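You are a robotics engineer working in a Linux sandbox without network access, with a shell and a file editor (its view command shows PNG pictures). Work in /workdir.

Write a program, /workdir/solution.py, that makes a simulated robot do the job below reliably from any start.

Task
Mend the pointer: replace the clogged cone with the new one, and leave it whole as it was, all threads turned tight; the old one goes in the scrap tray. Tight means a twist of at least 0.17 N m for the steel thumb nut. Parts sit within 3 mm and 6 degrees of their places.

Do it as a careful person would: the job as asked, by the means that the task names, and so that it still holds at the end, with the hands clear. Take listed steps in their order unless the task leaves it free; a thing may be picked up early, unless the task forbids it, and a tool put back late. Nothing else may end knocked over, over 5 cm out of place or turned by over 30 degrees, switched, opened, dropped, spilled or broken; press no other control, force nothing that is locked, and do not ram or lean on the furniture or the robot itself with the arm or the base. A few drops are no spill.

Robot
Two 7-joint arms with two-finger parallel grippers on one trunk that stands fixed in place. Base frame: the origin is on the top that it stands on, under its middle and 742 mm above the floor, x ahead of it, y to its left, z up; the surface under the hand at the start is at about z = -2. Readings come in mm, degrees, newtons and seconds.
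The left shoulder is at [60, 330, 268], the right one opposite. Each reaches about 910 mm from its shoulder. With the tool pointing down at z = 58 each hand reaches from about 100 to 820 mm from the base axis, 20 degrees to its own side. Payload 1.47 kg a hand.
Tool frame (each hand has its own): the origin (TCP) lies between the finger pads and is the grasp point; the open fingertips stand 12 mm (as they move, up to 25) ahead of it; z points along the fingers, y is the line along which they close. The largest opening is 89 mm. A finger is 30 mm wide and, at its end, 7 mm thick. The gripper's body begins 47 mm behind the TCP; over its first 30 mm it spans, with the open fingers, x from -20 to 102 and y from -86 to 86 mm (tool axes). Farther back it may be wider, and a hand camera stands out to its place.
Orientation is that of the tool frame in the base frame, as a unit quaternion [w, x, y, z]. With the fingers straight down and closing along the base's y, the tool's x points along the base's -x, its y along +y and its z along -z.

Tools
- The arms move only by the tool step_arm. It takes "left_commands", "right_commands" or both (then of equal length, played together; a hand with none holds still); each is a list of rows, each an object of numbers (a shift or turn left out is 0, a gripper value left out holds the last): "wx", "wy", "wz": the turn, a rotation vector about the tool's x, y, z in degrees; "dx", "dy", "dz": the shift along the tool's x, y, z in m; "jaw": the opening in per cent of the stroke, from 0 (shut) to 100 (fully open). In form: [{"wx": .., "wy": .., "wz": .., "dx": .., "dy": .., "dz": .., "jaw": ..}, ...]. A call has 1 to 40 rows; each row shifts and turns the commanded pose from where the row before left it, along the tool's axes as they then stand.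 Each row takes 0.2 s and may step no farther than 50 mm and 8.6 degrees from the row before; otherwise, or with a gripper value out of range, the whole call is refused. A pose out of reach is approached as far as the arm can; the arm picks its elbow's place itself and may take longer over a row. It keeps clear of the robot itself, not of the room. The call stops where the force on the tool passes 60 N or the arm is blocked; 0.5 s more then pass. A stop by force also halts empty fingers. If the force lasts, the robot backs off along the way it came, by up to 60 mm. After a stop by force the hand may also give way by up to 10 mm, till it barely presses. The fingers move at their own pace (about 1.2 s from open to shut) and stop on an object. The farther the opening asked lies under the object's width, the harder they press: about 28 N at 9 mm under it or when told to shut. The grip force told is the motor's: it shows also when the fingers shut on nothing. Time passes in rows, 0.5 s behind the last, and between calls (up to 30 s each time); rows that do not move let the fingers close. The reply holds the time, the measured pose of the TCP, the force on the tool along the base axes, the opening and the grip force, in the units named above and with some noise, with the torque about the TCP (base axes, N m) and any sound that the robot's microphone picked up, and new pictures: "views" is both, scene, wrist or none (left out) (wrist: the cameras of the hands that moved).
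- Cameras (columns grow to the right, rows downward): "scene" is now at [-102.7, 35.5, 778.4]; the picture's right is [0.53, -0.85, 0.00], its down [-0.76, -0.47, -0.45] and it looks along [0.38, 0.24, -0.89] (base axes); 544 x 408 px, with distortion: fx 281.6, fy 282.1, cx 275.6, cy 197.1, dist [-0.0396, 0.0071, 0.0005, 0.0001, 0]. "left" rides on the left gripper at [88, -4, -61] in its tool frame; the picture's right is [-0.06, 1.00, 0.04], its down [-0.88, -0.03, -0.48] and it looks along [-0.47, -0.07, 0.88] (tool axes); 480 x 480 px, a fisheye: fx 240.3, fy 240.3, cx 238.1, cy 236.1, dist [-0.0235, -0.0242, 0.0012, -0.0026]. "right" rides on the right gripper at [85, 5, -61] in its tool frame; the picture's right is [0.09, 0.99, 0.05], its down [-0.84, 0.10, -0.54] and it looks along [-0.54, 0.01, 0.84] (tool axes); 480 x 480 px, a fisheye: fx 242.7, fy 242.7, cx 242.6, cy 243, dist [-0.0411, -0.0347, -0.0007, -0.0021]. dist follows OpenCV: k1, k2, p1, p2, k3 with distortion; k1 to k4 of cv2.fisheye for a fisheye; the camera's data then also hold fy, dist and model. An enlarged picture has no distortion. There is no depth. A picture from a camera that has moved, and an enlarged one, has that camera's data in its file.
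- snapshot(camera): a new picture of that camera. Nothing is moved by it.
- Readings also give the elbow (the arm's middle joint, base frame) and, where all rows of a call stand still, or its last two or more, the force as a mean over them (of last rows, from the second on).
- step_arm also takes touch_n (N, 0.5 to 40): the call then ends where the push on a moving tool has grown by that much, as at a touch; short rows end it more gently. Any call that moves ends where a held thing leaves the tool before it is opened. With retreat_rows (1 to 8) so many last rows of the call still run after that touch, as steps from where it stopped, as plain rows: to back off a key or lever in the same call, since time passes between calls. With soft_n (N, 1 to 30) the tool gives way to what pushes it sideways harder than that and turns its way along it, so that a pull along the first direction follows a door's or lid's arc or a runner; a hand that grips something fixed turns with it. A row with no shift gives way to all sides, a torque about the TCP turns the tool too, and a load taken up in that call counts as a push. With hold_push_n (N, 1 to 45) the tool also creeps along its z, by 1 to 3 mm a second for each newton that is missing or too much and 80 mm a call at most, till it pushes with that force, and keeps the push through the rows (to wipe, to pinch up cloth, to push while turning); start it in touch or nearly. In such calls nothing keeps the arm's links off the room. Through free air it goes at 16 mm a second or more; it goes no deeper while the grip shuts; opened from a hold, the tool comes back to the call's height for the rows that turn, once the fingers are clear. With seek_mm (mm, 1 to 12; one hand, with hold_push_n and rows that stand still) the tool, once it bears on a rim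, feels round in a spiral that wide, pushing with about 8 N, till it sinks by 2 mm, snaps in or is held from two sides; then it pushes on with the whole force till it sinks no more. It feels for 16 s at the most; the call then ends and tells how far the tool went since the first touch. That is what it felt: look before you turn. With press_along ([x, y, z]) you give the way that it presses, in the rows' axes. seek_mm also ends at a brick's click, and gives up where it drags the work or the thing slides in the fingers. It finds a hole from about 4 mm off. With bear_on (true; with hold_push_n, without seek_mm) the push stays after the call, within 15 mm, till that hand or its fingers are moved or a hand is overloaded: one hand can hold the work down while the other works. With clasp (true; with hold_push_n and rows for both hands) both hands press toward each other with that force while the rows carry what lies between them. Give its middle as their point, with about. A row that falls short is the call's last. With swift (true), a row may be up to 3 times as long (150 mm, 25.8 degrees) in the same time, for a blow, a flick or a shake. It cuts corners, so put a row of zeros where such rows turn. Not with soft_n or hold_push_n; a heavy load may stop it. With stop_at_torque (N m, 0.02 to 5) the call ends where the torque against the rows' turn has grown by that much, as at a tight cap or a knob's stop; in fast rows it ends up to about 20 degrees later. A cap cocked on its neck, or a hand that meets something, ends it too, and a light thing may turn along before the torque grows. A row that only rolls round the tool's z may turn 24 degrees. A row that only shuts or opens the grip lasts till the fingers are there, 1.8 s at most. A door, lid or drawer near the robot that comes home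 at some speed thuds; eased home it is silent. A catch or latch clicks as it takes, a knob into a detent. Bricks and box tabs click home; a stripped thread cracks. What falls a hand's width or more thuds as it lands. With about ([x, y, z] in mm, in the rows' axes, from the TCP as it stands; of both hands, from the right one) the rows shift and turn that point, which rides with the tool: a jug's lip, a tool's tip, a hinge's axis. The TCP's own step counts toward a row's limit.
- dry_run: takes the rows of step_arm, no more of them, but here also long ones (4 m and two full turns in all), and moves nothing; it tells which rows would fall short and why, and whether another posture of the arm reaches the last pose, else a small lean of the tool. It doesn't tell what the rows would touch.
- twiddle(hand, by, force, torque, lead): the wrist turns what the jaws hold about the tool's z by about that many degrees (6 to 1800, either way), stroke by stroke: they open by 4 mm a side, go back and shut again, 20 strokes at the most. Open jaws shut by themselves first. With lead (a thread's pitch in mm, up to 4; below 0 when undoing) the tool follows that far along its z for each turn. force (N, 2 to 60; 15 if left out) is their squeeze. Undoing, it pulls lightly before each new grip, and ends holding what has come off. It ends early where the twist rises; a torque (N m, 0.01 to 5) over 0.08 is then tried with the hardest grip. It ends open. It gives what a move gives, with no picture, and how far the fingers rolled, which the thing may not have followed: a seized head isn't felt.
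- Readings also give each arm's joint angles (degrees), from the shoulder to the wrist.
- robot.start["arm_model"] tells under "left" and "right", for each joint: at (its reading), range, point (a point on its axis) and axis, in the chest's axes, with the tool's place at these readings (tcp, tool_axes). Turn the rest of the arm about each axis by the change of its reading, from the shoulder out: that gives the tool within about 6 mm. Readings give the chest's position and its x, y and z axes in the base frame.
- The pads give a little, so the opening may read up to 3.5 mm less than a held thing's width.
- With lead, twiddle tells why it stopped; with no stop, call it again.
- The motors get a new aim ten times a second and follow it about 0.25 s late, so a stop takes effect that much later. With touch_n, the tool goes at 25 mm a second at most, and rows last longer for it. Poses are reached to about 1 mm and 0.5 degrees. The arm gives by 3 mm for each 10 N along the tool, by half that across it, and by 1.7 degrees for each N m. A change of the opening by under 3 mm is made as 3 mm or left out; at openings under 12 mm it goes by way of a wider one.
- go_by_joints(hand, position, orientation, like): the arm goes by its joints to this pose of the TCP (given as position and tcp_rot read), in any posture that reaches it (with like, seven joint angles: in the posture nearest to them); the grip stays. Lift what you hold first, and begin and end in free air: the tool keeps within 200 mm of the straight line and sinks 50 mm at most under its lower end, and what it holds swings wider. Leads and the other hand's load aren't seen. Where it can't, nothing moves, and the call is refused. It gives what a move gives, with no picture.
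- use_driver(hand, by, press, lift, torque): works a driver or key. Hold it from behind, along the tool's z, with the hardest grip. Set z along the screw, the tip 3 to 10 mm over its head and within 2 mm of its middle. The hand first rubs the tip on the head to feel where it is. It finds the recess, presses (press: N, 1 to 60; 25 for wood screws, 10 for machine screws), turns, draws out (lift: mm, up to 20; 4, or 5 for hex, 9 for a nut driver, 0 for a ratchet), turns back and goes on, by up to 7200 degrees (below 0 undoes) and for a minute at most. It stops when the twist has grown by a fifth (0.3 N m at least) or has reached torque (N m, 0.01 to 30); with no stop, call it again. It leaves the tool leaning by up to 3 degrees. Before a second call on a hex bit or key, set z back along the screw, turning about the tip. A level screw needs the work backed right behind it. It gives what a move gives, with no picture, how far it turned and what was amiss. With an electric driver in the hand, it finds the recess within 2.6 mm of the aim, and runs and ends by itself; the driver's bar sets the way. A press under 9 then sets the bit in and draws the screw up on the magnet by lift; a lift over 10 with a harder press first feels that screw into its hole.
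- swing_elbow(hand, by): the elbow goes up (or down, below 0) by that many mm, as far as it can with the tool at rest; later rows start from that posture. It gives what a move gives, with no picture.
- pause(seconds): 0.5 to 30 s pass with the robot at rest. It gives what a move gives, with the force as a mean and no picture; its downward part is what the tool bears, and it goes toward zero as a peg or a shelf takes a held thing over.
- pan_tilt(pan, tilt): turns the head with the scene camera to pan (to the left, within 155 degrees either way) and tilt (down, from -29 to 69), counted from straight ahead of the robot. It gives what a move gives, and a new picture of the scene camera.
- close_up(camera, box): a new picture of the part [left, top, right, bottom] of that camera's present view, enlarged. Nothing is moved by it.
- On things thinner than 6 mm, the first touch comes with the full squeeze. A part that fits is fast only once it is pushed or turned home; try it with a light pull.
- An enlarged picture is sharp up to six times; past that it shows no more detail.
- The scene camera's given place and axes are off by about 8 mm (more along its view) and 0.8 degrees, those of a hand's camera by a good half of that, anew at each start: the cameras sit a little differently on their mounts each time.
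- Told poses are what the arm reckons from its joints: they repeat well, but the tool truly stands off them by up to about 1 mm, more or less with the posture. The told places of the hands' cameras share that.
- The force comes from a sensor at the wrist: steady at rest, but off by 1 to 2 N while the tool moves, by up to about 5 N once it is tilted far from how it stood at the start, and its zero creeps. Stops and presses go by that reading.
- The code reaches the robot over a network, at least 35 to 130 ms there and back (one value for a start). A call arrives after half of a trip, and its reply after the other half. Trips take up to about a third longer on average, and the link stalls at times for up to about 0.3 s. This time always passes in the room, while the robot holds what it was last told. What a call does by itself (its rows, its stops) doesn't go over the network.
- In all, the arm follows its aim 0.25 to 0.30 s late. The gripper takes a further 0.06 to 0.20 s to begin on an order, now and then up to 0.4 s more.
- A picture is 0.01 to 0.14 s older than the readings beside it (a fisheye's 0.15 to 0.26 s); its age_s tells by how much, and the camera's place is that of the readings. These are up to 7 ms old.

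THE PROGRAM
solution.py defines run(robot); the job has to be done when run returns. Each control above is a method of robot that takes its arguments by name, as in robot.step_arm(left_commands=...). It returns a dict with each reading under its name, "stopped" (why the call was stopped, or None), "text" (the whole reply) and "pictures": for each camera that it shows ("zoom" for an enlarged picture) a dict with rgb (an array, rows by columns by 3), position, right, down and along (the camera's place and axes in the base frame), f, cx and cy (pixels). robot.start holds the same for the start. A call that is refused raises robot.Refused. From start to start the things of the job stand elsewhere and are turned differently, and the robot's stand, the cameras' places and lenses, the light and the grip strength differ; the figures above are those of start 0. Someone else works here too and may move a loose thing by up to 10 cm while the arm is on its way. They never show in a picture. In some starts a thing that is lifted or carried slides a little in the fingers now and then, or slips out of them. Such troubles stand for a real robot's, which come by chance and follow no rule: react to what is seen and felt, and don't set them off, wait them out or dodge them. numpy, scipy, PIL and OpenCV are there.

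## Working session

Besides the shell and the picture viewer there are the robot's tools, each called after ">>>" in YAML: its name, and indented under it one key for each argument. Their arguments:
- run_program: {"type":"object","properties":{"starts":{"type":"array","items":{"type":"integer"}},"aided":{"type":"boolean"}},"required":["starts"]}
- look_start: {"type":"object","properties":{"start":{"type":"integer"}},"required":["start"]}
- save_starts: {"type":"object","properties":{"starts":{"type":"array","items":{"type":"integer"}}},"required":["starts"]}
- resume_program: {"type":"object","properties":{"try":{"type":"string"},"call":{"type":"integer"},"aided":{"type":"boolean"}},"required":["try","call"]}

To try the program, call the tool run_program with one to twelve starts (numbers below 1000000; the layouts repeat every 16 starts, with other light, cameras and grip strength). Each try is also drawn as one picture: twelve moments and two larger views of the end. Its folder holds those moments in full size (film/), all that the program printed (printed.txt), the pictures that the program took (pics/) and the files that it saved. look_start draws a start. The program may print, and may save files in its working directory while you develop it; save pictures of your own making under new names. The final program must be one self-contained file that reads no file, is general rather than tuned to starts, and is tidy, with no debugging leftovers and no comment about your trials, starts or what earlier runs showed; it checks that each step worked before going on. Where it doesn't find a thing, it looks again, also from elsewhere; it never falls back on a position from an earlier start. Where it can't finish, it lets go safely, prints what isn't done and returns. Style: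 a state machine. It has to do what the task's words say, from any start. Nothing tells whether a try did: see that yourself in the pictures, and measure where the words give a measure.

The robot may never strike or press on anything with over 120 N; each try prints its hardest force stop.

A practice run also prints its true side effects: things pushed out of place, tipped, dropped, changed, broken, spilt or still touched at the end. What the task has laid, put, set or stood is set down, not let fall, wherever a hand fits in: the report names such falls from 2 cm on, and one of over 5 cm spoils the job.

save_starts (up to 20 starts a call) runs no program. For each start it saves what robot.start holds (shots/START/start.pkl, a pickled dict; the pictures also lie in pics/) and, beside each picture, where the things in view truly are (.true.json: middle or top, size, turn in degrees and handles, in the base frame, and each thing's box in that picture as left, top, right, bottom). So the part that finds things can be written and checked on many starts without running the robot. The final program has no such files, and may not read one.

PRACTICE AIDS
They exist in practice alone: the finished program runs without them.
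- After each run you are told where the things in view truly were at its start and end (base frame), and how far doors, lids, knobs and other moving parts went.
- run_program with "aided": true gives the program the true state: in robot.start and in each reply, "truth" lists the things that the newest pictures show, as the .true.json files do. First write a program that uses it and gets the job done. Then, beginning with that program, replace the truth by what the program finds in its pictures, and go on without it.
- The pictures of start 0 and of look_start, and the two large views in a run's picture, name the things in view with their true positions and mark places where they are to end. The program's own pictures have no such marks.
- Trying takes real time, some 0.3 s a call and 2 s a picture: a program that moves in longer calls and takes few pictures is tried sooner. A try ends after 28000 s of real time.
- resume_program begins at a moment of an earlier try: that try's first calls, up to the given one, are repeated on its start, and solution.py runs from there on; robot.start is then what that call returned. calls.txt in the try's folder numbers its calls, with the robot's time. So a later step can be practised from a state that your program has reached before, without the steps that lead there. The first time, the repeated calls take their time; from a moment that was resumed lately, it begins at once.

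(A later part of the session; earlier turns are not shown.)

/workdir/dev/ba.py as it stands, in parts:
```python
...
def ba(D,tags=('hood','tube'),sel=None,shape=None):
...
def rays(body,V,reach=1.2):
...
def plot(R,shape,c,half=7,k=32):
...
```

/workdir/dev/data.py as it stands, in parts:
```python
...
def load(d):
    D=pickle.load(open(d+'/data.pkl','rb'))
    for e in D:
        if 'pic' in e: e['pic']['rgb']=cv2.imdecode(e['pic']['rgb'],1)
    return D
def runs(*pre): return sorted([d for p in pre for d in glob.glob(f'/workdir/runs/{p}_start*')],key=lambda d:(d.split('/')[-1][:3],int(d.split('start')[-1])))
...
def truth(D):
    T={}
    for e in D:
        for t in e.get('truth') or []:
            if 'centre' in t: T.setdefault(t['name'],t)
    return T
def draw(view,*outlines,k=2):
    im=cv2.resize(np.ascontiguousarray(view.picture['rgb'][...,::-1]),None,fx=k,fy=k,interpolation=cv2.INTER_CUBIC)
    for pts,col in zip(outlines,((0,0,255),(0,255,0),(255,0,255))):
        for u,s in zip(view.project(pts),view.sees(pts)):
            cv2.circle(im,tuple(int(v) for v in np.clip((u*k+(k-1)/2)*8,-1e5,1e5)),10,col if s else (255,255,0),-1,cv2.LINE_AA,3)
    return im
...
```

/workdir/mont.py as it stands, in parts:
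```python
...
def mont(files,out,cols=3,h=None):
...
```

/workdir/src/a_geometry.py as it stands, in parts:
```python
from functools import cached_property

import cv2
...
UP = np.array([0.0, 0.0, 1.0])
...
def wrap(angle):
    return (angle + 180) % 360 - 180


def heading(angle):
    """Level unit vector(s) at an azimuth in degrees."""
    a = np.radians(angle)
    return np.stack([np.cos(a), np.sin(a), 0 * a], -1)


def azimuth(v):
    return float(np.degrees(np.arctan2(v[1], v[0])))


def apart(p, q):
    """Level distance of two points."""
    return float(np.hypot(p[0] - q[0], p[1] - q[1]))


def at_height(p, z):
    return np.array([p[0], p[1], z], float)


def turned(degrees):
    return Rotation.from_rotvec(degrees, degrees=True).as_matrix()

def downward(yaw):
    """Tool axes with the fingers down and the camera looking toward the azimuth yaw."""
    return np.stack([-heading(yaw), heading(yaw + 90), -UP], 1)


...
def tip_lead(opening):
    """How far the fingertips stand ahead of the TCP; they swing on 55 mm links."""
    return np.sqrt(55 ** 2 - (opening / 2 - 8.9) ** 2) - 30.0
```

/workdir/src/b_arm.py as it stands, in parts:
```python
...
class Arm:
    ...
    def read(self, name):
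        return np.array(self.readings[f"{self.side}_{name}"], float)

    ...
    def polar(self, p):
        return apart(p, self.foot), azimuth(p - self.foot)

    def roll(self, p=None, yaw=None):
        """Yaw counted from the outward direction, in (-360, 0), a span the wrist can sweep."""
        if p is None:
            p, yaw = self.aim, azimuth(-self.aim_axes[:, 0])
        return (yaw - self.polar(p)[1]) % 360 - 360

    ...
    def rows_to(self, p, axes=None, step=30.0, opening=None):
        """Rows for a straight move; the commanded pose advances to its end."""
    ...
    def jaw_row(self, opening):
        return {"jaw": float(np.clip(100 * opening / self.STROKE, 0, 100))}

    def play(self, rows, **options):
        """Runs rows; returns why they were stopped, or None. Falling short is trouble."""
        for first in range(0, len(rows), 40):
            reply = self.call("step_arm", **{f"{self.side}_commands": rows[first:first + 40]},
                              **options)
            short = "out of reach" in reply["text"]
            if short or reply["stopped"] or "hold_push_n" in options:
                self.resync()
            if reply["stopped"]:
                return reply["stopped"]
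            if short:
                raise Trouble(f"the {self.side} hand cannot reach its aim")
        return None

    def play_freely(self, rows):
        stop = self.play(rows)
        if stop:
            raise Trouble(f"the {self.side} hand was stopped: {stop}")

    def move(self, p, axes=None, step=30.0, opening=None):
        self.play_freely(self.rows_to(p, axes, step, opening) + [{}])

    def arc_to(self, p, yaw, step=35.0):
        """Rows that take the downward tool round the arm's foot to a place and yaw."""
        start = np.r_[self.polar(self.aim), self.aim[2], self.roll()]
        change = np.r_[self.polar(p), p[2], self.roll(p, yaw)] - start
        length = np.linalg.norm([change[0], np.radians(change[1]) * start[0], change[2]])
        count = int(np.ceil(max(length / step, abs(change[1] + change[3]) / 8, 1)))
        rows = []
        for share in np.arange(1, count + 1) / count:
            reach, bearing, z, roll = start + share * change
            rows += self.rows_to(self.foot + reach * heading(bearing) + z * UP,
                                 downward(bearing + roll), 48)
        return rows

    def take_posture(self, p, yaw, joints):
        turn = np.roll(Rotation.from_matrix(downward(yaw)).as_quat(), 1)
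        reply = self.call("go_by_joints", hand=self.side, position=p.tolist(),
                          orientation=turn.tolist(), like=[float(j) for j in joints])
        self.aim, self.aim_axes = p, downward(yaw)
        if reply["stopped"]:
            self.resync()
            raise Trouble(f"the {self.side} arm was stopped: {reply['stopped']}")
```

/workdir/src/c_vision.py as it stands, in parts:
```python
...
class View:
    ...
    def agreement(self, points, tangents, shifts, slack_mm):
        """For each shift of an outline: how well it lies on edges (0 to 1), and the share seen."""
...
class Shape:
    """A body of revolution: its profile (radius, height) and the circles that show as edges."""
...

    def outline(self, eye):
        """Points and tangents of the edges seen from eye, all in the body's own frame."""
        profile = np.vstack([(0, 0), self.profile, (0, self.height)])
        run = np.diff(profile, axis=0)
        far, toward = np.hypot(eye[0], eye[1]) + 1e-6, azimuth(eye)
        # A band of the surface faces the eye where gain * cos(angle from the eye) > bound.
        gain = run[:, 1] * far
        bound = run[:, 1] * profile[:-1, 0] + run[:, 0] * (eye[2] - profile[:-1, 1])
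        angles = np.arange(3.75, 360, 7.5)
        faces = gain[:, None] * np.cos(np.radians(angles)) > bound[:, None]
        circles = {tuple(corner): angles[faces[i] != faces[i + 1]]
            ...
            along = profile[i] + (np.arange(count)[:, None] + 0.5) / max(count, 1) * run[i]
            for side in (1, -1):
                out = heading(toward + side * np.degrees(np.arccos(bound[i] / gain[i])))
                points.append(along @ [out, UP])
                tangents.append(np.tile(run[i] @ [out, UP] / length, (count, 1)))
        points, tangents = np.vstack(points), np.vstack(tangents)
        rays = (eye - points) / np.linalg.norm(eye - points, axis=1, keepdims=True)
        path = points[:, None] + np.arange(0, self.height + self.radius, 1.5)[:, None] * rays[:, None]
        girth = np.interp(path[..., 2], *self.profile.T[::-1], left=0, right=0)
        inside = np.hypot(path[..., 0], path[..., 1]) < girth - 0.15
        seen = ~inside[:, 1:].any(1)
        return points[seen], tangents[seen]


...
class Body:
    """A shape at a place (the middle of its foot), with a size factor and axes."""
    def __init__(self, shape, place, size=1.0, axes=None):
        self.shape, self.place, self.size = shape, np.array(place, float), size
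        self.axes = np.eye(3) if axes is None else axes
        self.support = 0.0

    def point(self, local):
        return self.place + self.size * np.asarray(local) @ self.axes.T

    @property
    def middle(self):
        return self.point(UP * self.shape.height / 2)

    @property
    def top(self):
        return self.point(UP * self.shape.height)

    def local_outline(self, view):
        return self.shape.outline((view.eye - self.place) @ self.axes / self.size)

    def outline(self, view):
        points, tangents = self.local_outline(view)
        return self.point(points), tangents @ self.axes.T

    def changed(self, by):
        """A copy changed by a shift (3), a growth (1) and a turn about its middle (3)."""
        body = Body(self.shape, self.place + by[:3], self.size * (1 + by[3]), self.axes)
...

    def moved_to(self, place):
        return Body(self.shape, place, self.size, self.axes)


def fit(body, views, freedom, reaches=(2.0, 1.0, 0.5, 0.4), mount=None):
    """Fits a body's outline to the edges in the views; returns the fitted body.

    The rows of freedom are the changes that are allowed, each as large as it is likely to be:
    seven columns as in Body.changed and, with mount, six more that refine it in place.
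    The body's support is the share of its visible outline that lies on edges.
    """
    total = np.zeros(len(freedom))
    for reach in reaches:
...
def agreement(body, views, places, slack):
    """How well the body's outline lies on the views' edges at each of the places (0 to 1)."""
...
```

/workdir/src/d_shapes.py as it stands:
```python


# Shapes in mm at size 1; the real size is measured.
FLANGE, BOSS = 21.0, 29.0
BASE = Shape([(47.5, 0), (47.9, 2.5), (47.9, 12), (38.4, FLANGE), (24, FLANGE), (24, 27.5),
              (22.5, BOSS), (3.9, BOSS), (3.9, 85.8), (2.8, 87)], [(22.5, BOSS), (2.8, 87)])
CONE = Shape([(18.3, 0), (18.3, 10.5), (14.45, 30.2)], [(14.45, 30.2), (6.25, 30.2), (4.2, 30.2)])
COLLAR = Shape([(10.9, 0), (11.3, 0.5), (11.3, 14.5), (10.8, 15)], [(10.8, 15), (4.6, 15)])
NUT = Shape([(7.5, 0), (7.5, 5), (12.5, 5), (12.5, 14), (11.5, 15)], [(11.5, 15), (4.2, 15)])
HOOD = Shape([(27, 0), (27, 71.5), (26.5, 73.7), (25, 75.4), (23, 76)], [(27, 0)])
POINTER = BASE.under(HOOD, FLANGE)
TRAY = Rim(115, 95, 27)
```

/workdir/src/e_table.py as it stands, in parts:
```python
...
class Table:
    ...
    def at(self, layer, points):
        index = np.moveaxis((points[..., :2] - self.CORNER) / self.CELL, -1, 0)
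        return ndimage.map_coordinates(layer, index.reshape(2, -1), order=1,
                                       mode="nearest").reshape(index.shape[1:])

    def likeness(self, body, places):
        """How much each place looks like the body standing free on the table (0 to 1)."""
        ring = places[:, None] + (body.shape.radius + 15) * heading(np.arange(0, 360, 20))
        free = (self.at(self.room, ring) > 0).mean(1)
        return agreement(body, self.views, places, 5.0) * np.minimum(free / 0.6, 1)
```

```bash
cd /workdir && for r in 011; do echo == $r; sed -n '/^def run/,$p' runs/${r}_start0/solution.py | cut -c1-220 | tail -32; grep -v "TRUE\|zoom" runs/${r}_start0/printed.txt | cut -c1-190 | tail -42|head -36; done
```

```text
== 011
def run(robot):
    sh={'last':robot.start}; L=H(robot,'left',sh); R=H(robot,'right',sh)
    L.upd(robot.pause(seconds=0.5))
    x,y=285.7,283.3
    L.jaw(38); L.move([x,y,101.5],-45)
    az=90; M=lean_R(az,45); u=np.array([np.cos(np.radians(az)),np.sin(np.radians(az)),0])
    P=np.array([x,y,19+4.5])-u*32-M[:,2]*24.4
    R.move(P+[0,0,5],M,step=10)
    R.move(P+[0,0,-8],M,step=1,touch_n=3)
    for i in range(4): R.move(R.cp+[0,0,-1.3],M)
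    R.zoom([x,y-30,19],70)
    L.jaw(0)
    def tq(tag):
        t=[robot.pause(seconds=0.5)['left_torque'][2] for _ in range(2)]+[L.g('torque')[2]]
        print(tag,round(L.yaw,1),np.round(np.mean(t),3),t,R.p,R.g('contact_force'))
    for i in range(14):
        r=L.step([{'wz':2}]*2,views='wrist' if i%3==1 else 'none'); tq('tight')
        if i%3==1: tr(r,'nut','base')
    L.jaw(38); L.jaw(0)
    for i in range(12):
        r=L.step([{'wz':-2}]*2,views='wrist' if i%3==2 else 'none'); tq('loose')
        if i%3==2: tr(r,'nut','base')
    r=robot.twiddle(hand='left',by=120,force=28,lead=1.25,torque=0.25); L.upd(r,'tw'); L.cp=None
    tr(L.step([{}],views='wrist'),'nut','base')
    L.jaw(60); L.move([x,y,180],-90); R.move(R.cp+[0,-30,40],M)
    L.move([278.6,459.6,180],-90,jaw=80); L.move([278.6,459.6,71],-90); L.jaw(40); L.move([278.6,459.6,180],-90); L.move([x,y,180],-90); R.zoom([x,y,70],70)
    L.move([x,y,110],-90,step=4,touch_n=5);
    L.move([x,y,90],-90,step=1,touch_n=4); tr(R.zoom([x,y,30],50),'hood','base')
    for i in range(14):
        r=L.step([{'dz':0.0015}]); 
        if L.g('contact_force')[2]>35: break
    tr(R.zoom([x,y,30],50),'hood','base')
[step] t=542.6 p=[285.8 284.2 102.4] yaw=-92.1 F=[-0.8, -0.6, 0.3] T=[0.06, -0.14, -0.02] w=24.0 g=27.4 stop= []
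loose -92.1 -0.02 [-0.04, 0.0, -0.02] [285.9 234.6  39.5] [1.0, -2.5, 10.3]
[step] t=545.9 p=[285.8 284.2 102.4] yaw=-88.1 F=[-1.3, -0.1, 1.0] T=[0.07, -0.23, -0.03] w=24.0 g=27.7 stop= []
loose -88.1 -0.023 [0.0, -0.04, -0.03] [285.9 234.6  39.5] [0.6, -3.3, 11.4]
[step] t=549.2 p=[285.8 284.2 102.4] yaw=-84.2 F=[0.0, -0.1, 0.6] T=[0.03, -0.03, -0.01] w=24.0 g=28.2 stop= []
loose -84.2 -0.013 [-0.03, 0.0, -0.01] [285.9 234.7  39.5] [1.2, -1.8, 9.5]
[step] t=552.4 p=[286.1 284.1 102.6] yaw=-80.0 F=[-1.1, -0.3, 0.3] T=[0.08, -0.16, -0.03] w=24.0 g=28.2 stop= []
loose -80.0 -0.02 [0.0, -0.03, -0.03] [285.9 234.7  39.5] [0.9, -1.6, 10.3]
[step] t=555.7 p=[286.  284.1 102.6] yaw=-75.9 F=[0.7, -0.2, 0.4] T=[-0.02, 0.04, 0.0] w=24.0 g=27.7 stop= []
loose -75.9 -0.007 [-0.03, 0.01, 0.0] [285.9 234.7  39.5] [1.2, -1.5, 9.8]
[step] t=559.0 p=[286.1 284.1 102.6] yaw=-72.0 F=[0.0, 0.4, 0.3] T=[-0.04, 0.0, 0.0] w=24.0 g=28.1 stop= []
loose -72.0 0.0 [0.01, -0.01, 0.0] [285.9 234.7  39.5] [1.1, -1.1, 9.9]
[step] t=562.2 p=[286.1 284.1 102.6] yaw=-68.1 F=[0.8, 0.2, 0.3] T=[-0.06, 0.08, 0.01] w=24.0 g=27.3 stop= []
loose -68.1 -0.007 [-0.03, 0.0, 0.01] [285.9 234.7  39.5] [1.7, 0.4, 8.7]
[step] t=565.5 p=[286.1 284.1 102.6] yaw=-64.0 F=[0.4, 0.2, 0.5] T=[0.03, -0.11, -0.03] w=24.0 g=27.9 stop= []
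loose -64.0 -0.03 [-0.03, -0.03, -0.03] [285.9 234.7  39.5] [1.1, -1.0, 9.8]
[tw] t=575.5 p=[286.1 284.1 102.3] yaw=176.0 F=[-0.5, -0.1, -0.1] T=[0.0, -0.06, -0.03] w=37.6 g=0.0 stop= ['fingers rolled: 120.0', 'strokes: 2']
[step] t=576.3 p=[286.1 284.1 102.3] yaw=176.0 F=[-0.5, 0.0, 0.0] T=[-0.01, -0.07, -0.02] w=37.6 g=0.0 stop= []
[jaw] t=578.0 p=[285.6 285.3 101.1] yaw=176.2 F=[0.4, 4.3, -1.7] T=[0.05, -0.1, 0.05] w=58.9 g=0.0 stop= []
[move [285.7 283.3 180. ]] t=581.0 p=[286.2 282.6 180.3] yaw=-89.8 F=[-0.6, -0.2, -0.1] T=[0.03, -0.08, -0.02] w=59.6 g=0.0 stop= []
[move [285.4 203.9  74.2]] t=582.2 p=[286.3 203.6  74.7] yaw=0.1 F=[1.8, -0.6, 1.0] T=[-0.05, 0.21, 0.19] w=0.0 g=21.2 stop= []
[move [278.6 459.6 180. ]] t=584.1 p=[278.2 459.2 180.7] yaw=-90.0 F=[-0.6, 0.1, 0.2] T=[0.01, -0.09, -0.02] w=80.4 g=0.1 stop= []
[move [278.6 459.6  71. ]] t=585.6 p=[278.7 459.4  71.9] yaw=-90.2 F=[-0.8, -0.2, 0.1] T=[0.01, -0.12, -0.01] w=80.4 g=0.1 stop= []
[jaw] t=587.5 p=[278.8 459.4  72. ] yaw=-90.2 F=[-0.8, -0.2, 0.2] T=[0.01, -0.1, -0.01] w=52.8 g=28.0 stop= []
[move [278.6 459.6 180. ]] t=589.1 p=[278.1 458.9 180.2] yaw=-90.2 F=[-0.7, -0.1, -0.3] T=[0.0, -0.09, -0.01] w=52.8 g=27.8 stop= []
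[move [285.7 283.3 180. ]] t=591.0 p=[285.9 282.2 180. ] yaw=-90.2 F=[-0.6, -0.1, -0.2] T=[0.01, -0.09, -0.01] w=52.8 g=27.6 stop= []
[move [285.7 283.3 110. ]] t=595.3 p=[286.1 282.4 109.9] yaw=-90.2 F=[-0.7, -0.1, 0.1] T=[0.0, -0.1, -0.01] w=52.8 g=28.2 stop= []
[move [285.7 283.3  90. ]] t=599.4 p=[285.8 283.   94.4] yaw=-90.2 F=[-0.9, 0.1, 0.3] T=[-0.01, -0.11, -0.01] w=52.8 g=27.6 stop=stopped in row 17 (left hand): the force on the tool changed 
[step] t=600.4 p=[286.1 283.   94.3] yaw=-90.2 F=[-0.9, 0.4, 2.8] T=[0.01, -0.08, -0.01] w=52.8 g=28.1 stop= []
[step] t=601.3 p=[286.5 282.9  94.4] yaw=-90.2 F=[-3.3, 1.4, 9.0] T=[0.03, 0.07, -0.01] w=52.8 g=28.2 stop= []
[step] t=602.1 p=[286.4 282.7  94.3] yaw=-90.1 F=[-2.9, 2.9, 11.3] T=[0.07, 0.11, 0.0] w=52.8 g=28.5 stop= []
[step] t=603.0 p=[286.6 282.6  94.3] yaw=-90.1 F=[-5.3, 3.6, 17.1] T=[0.13, 0.16, 0.01] w=52.8 g=28.0 stop= []
[step] t=603.9 p=[286.8 282.9  94.2] yaw=-90.2 F=[-6.1, 2.2, 19.2] T=[0.05, 0.21, 0.0] w=52.8 g=28.3 stop= []
[step] t=604.7 p=[287.  282.8  94.2] yaw=-90.3 F=[-8.1, 2.3, 24.5] T=[0.1, 0.32, -0.01] w=52.8 g=28.2 stop= []
[step] t=605.6 p=[287.3 282.9  94.1] yaw=-90.2 F=[-8.7, 2.2, 27.0] T=[0.12, 0.4, 0.0] w=52.8 g=28.3 stop= []
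[step] t=606.4 p=[288.  282.6  93. ] yaw=-90.2 F=[-8.0, 1.6, 26.3] T=[0.09, 0.3, 0.0] w=52.8 g=28.1 stop= []
```

```bash
cd /workdir && python3 - <<'E'
s=open('src/a_geometry.py').read()
s=s.replace("from functools import cached_property\n","from collections import Counter\nfrom enum import Enum\nfrom functools import cached_property\n")
s=s.replace('''def apart(p, q):
    """Level distance of two points."""
    return float(np.hypot(p[0] - q[0], p[1] - q[1]))
''','''def apart(p, q):
    """Level distance of points."""
    return np.linalg.norm(np.subtract(p, q)[..., :2], axis=-1)


def disc(radius, step):
    """Level shifts that fill a disc."""
    line = step * np.arange(-(radius // step), radius // step + 1)
    shifts = np.stack(np.meshgrid(line, line, 0.0), -1).reshape(-1, 3)
    return shifts[apart(shifts, 0) <= radius]
''')
s+='''

def hand_points(opening):
    """Points on the outside of a hand, in its tool frame."""
    half = opening / 2
    quarter = [(15, half + 7, tip_lead(opening)), (0, half + 7, tip_lead(opening)),
               (15, half + 22, -5), (15, half + 45, -26), (24, 52, -50), (37, 52, -90),
               (45, 45, -200)]
    points = [(a * x, b * y, z) for x, y, z in quarter for a in (1, -1) for b in (1, -1)]
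    return np.array(points + [(x, b * y, z) for b in (1, -1)
                              for x, y, z in ((-55, 30, -87), (75, 15, -55), (110, 15, -65))])
'''
open('src/a_geometry.py','w').write(s)

s=open('src/b_arm.py').read()
a=s.index('    def arc_to'); b=s.index('    def take_posture')
s=s[:a]+'''    def move_exactly(self, p, axes=None):
        """Moves, then makes up for what the joints' friction left undone."""
        self.move(p, axes, 15)
        for _ in range(3):
            if apart(self.position, p) < 0.3:
                break
            self.move(self.aim + at_height(p - self.position, 0))

    def feel_to(self, p, step=2.0, force=4.0):
        """Moves until something is touched; tells whether it was."""
        return self.play(self.rows_to(p, step=step), touch_n=force) is not None

    def set_jaws(self, opening):
        self.play([self.jaw_row(opening), {}])

    def press(self, force, tare, until=lambda: False):
        """Builds up a downward push (below 0, a pull) free of side force; tells if it got there."""
        for _ in range(8 + int(abs(force) / 4)):
            miss = self.force - tare - force * UP
            if until() or np.abs(miss).max() < 2.5:
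                return True
            if self.play(self.rows_to(self.aim + np.clip(miss * (0.15, 0.15, 0.3), -2, 2))):
                return until()
        return False

    def sweep(self, p, yaw, opening=None):
        """Takes the downward tool to a place and yaw: straight, but round the arm's foot."""
        start, roll = self.aim, self.roll()
        twist = self.roll(p, yaw) - roll
        nearest = min(self.polar(start)[0], self.polar(p)[0], 250)
        swing = wrap(self.polar(p)[1] - self.polar(start)[1])
        count = int(np.ceil(max(np.linalg.norm(p - start) / 30, abs(swing + twist) / 7, 1)))
        rows = []
        for share in np.arange(1, count + 1) / count:
            point = start + share * (p - start)
            reach, bearing = self.polar(point)
            rows += self.rows_to(self.foot + max(reach, nearest) * heading(bearing) + point[2] * UP,
                                 downward(bearing + roll + share * twist), 45, opening)
        self.play_freely(rows + [{}])

'''+s[b:]
s=s.replace('''    @property
    def flipped(self):''','''    @property
    def force(self):
        return self.read("contact_force")

    @property
    def yaw(self):
        return azimuth(self.aim_axes[:, 1]) - 90

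    @property
    def flipped(self):''').replace("p, yaw = self.aim, azimuth(-self.aim_axes[:, 0])","p, yaw = self.aim, self.yaw").replace(''' or "hold_push_n" in options''','')
open('src/b_arm.py','w').write(s)

s=open('src/c_vision.py').read()
s=s.replace('''    def outline(self, eye):
        """Points and tangents of the edges seen''','''    def girth(self, z):
        """The radius at a height; 0 above and below the body."""
        return np.interp(z, *self.profile.T[::-1], left=0, right=0)

    def ring(self, margin):
        """Points on the table all round the body."""
        return (self.radius + margin) * heading(np.arange(0, 360, 20))

    def outline(self, eye):
        """Points and tangents of the edges seen''').replace('''        girth = np.interp(path[..., 2], *self.profile.T[::-1], left=0, right=0)
        inside = np.hypot(path[..., 0], path[..., 1]) < girth - 0.15
''','''        inside = apart(path, 0) < self.girth(path[..., 2]) - 0.15
''')
s=s.replace('''    def outline(self, eye):
        return self.points, self.tangents
''','''    def girth(self, z):
        return self.radius

    def ring(self, margin):
        return self.points * (1, 1, 0) + margin * np.cross(self.tangents, UP)

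    def outline(self, eye):
        return self.points, self.tangents
''')
s=s.replace('''    def moved_to(self, place):
        return Body(self.shape, place, self.size, self.axes)
''','''    def moved_to(self, place):
        return Body(self.shape, place, self.size, self.axes)

    def carried(self, before, after):
        """Where the body is once the tool has gone from one pose to another."""
        turn = after[1] @ before[1].T
        return Body(self.shape, after[0] + turn @ (self.place - before[0]), self.size,
                    turn @ self.axes)
''')
s=s.replace('''def fit(body, views, freedom,''','''def freedoms(*sizes):
    """Rows for fit: each of the changes by itself, left out where its size is 0."""
    rows = np.diag(np.r_[sizes, np.zeros(max(7 - len(sizes), 0))])
    return rows[rows.any(1)]


def fit(body, views, freedom,''')
open('src/c_vision.py','w').write(s)

open('src/d_shapes.py','a').write('''TUBE = Shape([(6.5, 0), (6.5, 13.5), (5.5, 14)], [(4, 14)])
TUBE_OFFSET = 14.0
''')
s=open('src/e_table.py').read()
a=s.index('        ring = places')
s=s[:a]+'''        def bare_share(margin):
            ring = body.point(body.shape.ring(margin)) - body.place
            return (self.at(self.room, places[:, None] + ring) > 0).mean(1)

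        alone = np.minimum(bare_share(18) / 0.6, 1) * np.minimum(1.4 - bare_share(-10), 1)
        return alone * agreement(body, self.views, places, 4.0)
'''
open('src/e_table.py','w').write(s)
E
cat > dev/sh3.py <<'E'
exec(open('/workdir/dev/ba.py').read().split("if __name__")[0])
R=[];ims=[]
for d in runs('017','018'):
    D=load(d); body,m,V,b=ba(D); k=truth(D)['pointer hood']
    W=V[0::2]; A=np.arange(0,360,3.); P=body.top+TUBE_OFFSET*body.size*heading(A)
    s=agreement(Body(TUBE,body.top,body.size),W,P,1.0); i=s.argmax()
    c=fit(Body(TUBE,P[i],body.size),V[1::2],freedoms(2,2),(1.5,1,.5,.4))
    one=[wrap(A[agreement(Body(TUBE,body.top,body.size),[w],P,1.0).argmax()]-k['yaw']) for w in W]
    print(d[-7:],wrap(A[i]-k['yaw']),'%.2f %.2f'%(s[i],s[abs(wrap(A-A[i]))>30].max()),'%.2f %.1f'%(apart(c.place,body.place)/body.size,wrap(azimuth(c.place-body.place)-k['yaw'])),'%.2f'%c.support,np.array(one))
    R.append(rays(c,V[1::2],1.0)); ims.append(draw(V[7],c.outline(V[7])[0]))
R=np.vstack(R)[::4]
mont([plot(R,TUBE,c) for c in((6,4),(6,12))]+[cv2.resize(i,(448,448),interpolation=cv2.INTER_AREA) for i in ims[1:5:2]],'/tmp/m.png',4)
E
python3 dev/sh3.py
```

```text
_start0 1.0 0.56 0.06 14.19 1.8 0.38 [1. 1. 1. 4. 4. 1. 1.]
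_start1 0.0 0.59 0.12 14.00 0.3 0.45 [0. 0. 0. 0. 0. 3. 0.]
_start2 0.0 0.65 0.05 14.39 0.4 0.25 [0. 0. 0. 0. 0. 3. 0.]
_start3 2.0 0.59 0.07 14.10 1.9 0.43 [ 2.  2.  2.  2.  2. -1.  2.]
_start4 3.0 0.62 0.06 14.16 3.6 0.42 [0. 3. 0. 3. 0. 3. 3.]
_start5 1.0 0.56 0.08 14.77 1.2 0.35 [1. 1. 1. 1. 4. 1. 4.]
_start6 1.0 0.59 0.05 14.05 1.4 0.47 [1. 4. 1. 1. 1. 4. 1.]
_start7 1.0 0.63 0.05 14.11 1.6 0.36 [1. 1. 1. 1. 4. 1. 4.]
_start8 1.0 0.62 0.05 14.99 0.0 0.45 [1. 1. 1. 1. 1. 1. 4.]
_start9 0.0 0.61 0.08 14.81 0.0 0.36 [3. 0. 0. 0. 3. 0. 3.]
start10 2.0 0.57 0.08 14.08 2.6 0.45 [-1. -1.  2.  2.  2.  2.  2.]
start11 4.0 0.59 0.06 13.89 3.9 0.40 [ 4. -2.  1.  4.  4.  1.  4.]
start12 1.0 0.57 0.05 15.19 0.1 0.51 [ 1. -2.  1.  1.  1.  4.  1.]
start13 -1.0 0.62 0.05 14.25 -0.1 0.36 [-1. -1. -1. -1. -1.  2.  2.]
start14 1.0 0.61 0.08 14.17 2.0 0.43 [1. 1. 1. 1. 1. 4. 1.]
start15 0.0 0.59 0.05 14.01 1.2 0.39 [0. 0. 0. 0. 0. 3. 0.]
start16 1.0 0.59 0.06 14.32 0.9 0.38 [ 1.  1.  4.  1. -2.  4.  1.]
start21 1.0 0.59 0.08 15.14 0.3 0.40 [ 1.  1.  1.  7.  1. -2.  4.]
start27 4.0 0.59 0.06 14.05 5.0 0.37 [1. 4. 4. 4. 4. 1. 4.]
start30 1.0 0.59 0.09 14.02 0.6 0.49 [ 1. -2.  1.  1.  1.  1.  1.]
start40 1.0 0.60 0.04 14.19 1.8 0.39 [1. 1. 1. 1. 1. 1. 1.]
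start55 1.0 0.58 0.06 15.24 0.1 0.53 [1. 1. 1. 1. 1. 4. 1.]
start66 0.0 0.63 0.03 15.12 -0.1 0.50 [0. 0. 0. 0. 0. 0. 0.]
start83 2.0 0.61 0.07 13.91 1.9 0.50 [ 2. -1. -1.  2.  2.  2.  2.]
```

View /tmp/m.png

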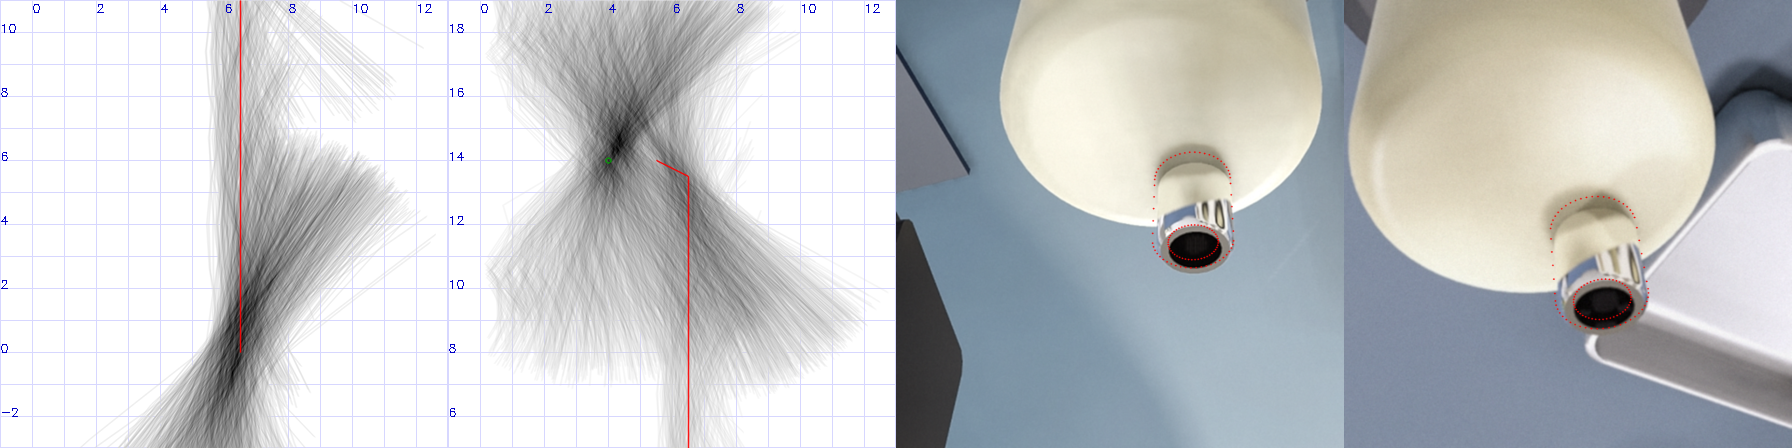

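```bash
cd /workdir && cat > /tmp/a.py <<'E'
exec(open('/workdir/dev/ba.py').read().split("if __name__")[0])
import itertools
S=[]
for d in runs('017')[:8]:
    D=load(d); body,m,V,b=ba(D); S.append((body,V,truth(D)['pointer hood']['yaw']))
out=[]
for h,off,r,rb in itertools.product((14,14.5,15),(14,14.5,15,15.5),(6.05,),(4,4.3,4.6)):
    sh=Shape([(r,0),(r,h-.6),(r-.6,h)],[(rb,h)]); sc=[];e=[]
    for body,V,y in S:
        A=y+np.arange(-8,9,1.); P=body.top+off*body.size*heading(A)
        for v in V[0:14:4]:
            s=agreement(Body(sh,body.top,body.size),[v],P,0.5); sc.append(s.max()); e.append(A[s.argmax()]-y)
    out.append((np.mean(sc),h,off,rb,np.mean(e),np.std(e)))
print(np.array(sorted(out)[::-1][:5]))
E
python3 /tmp/a.py
```

```text
[[ 0.74 15.   15.    4.    1.31  2.13]
 [ 0.74 15.   15.    4.3   1.19  2.02]
 [ 0.73 15.   15.    4.6   0.97  1.93]
 [ 0.73 14.5  15.    4.3   1.06  1.78]
 [ 0.73 15.   14.5   4.3   1.44  1.9 ]]
```

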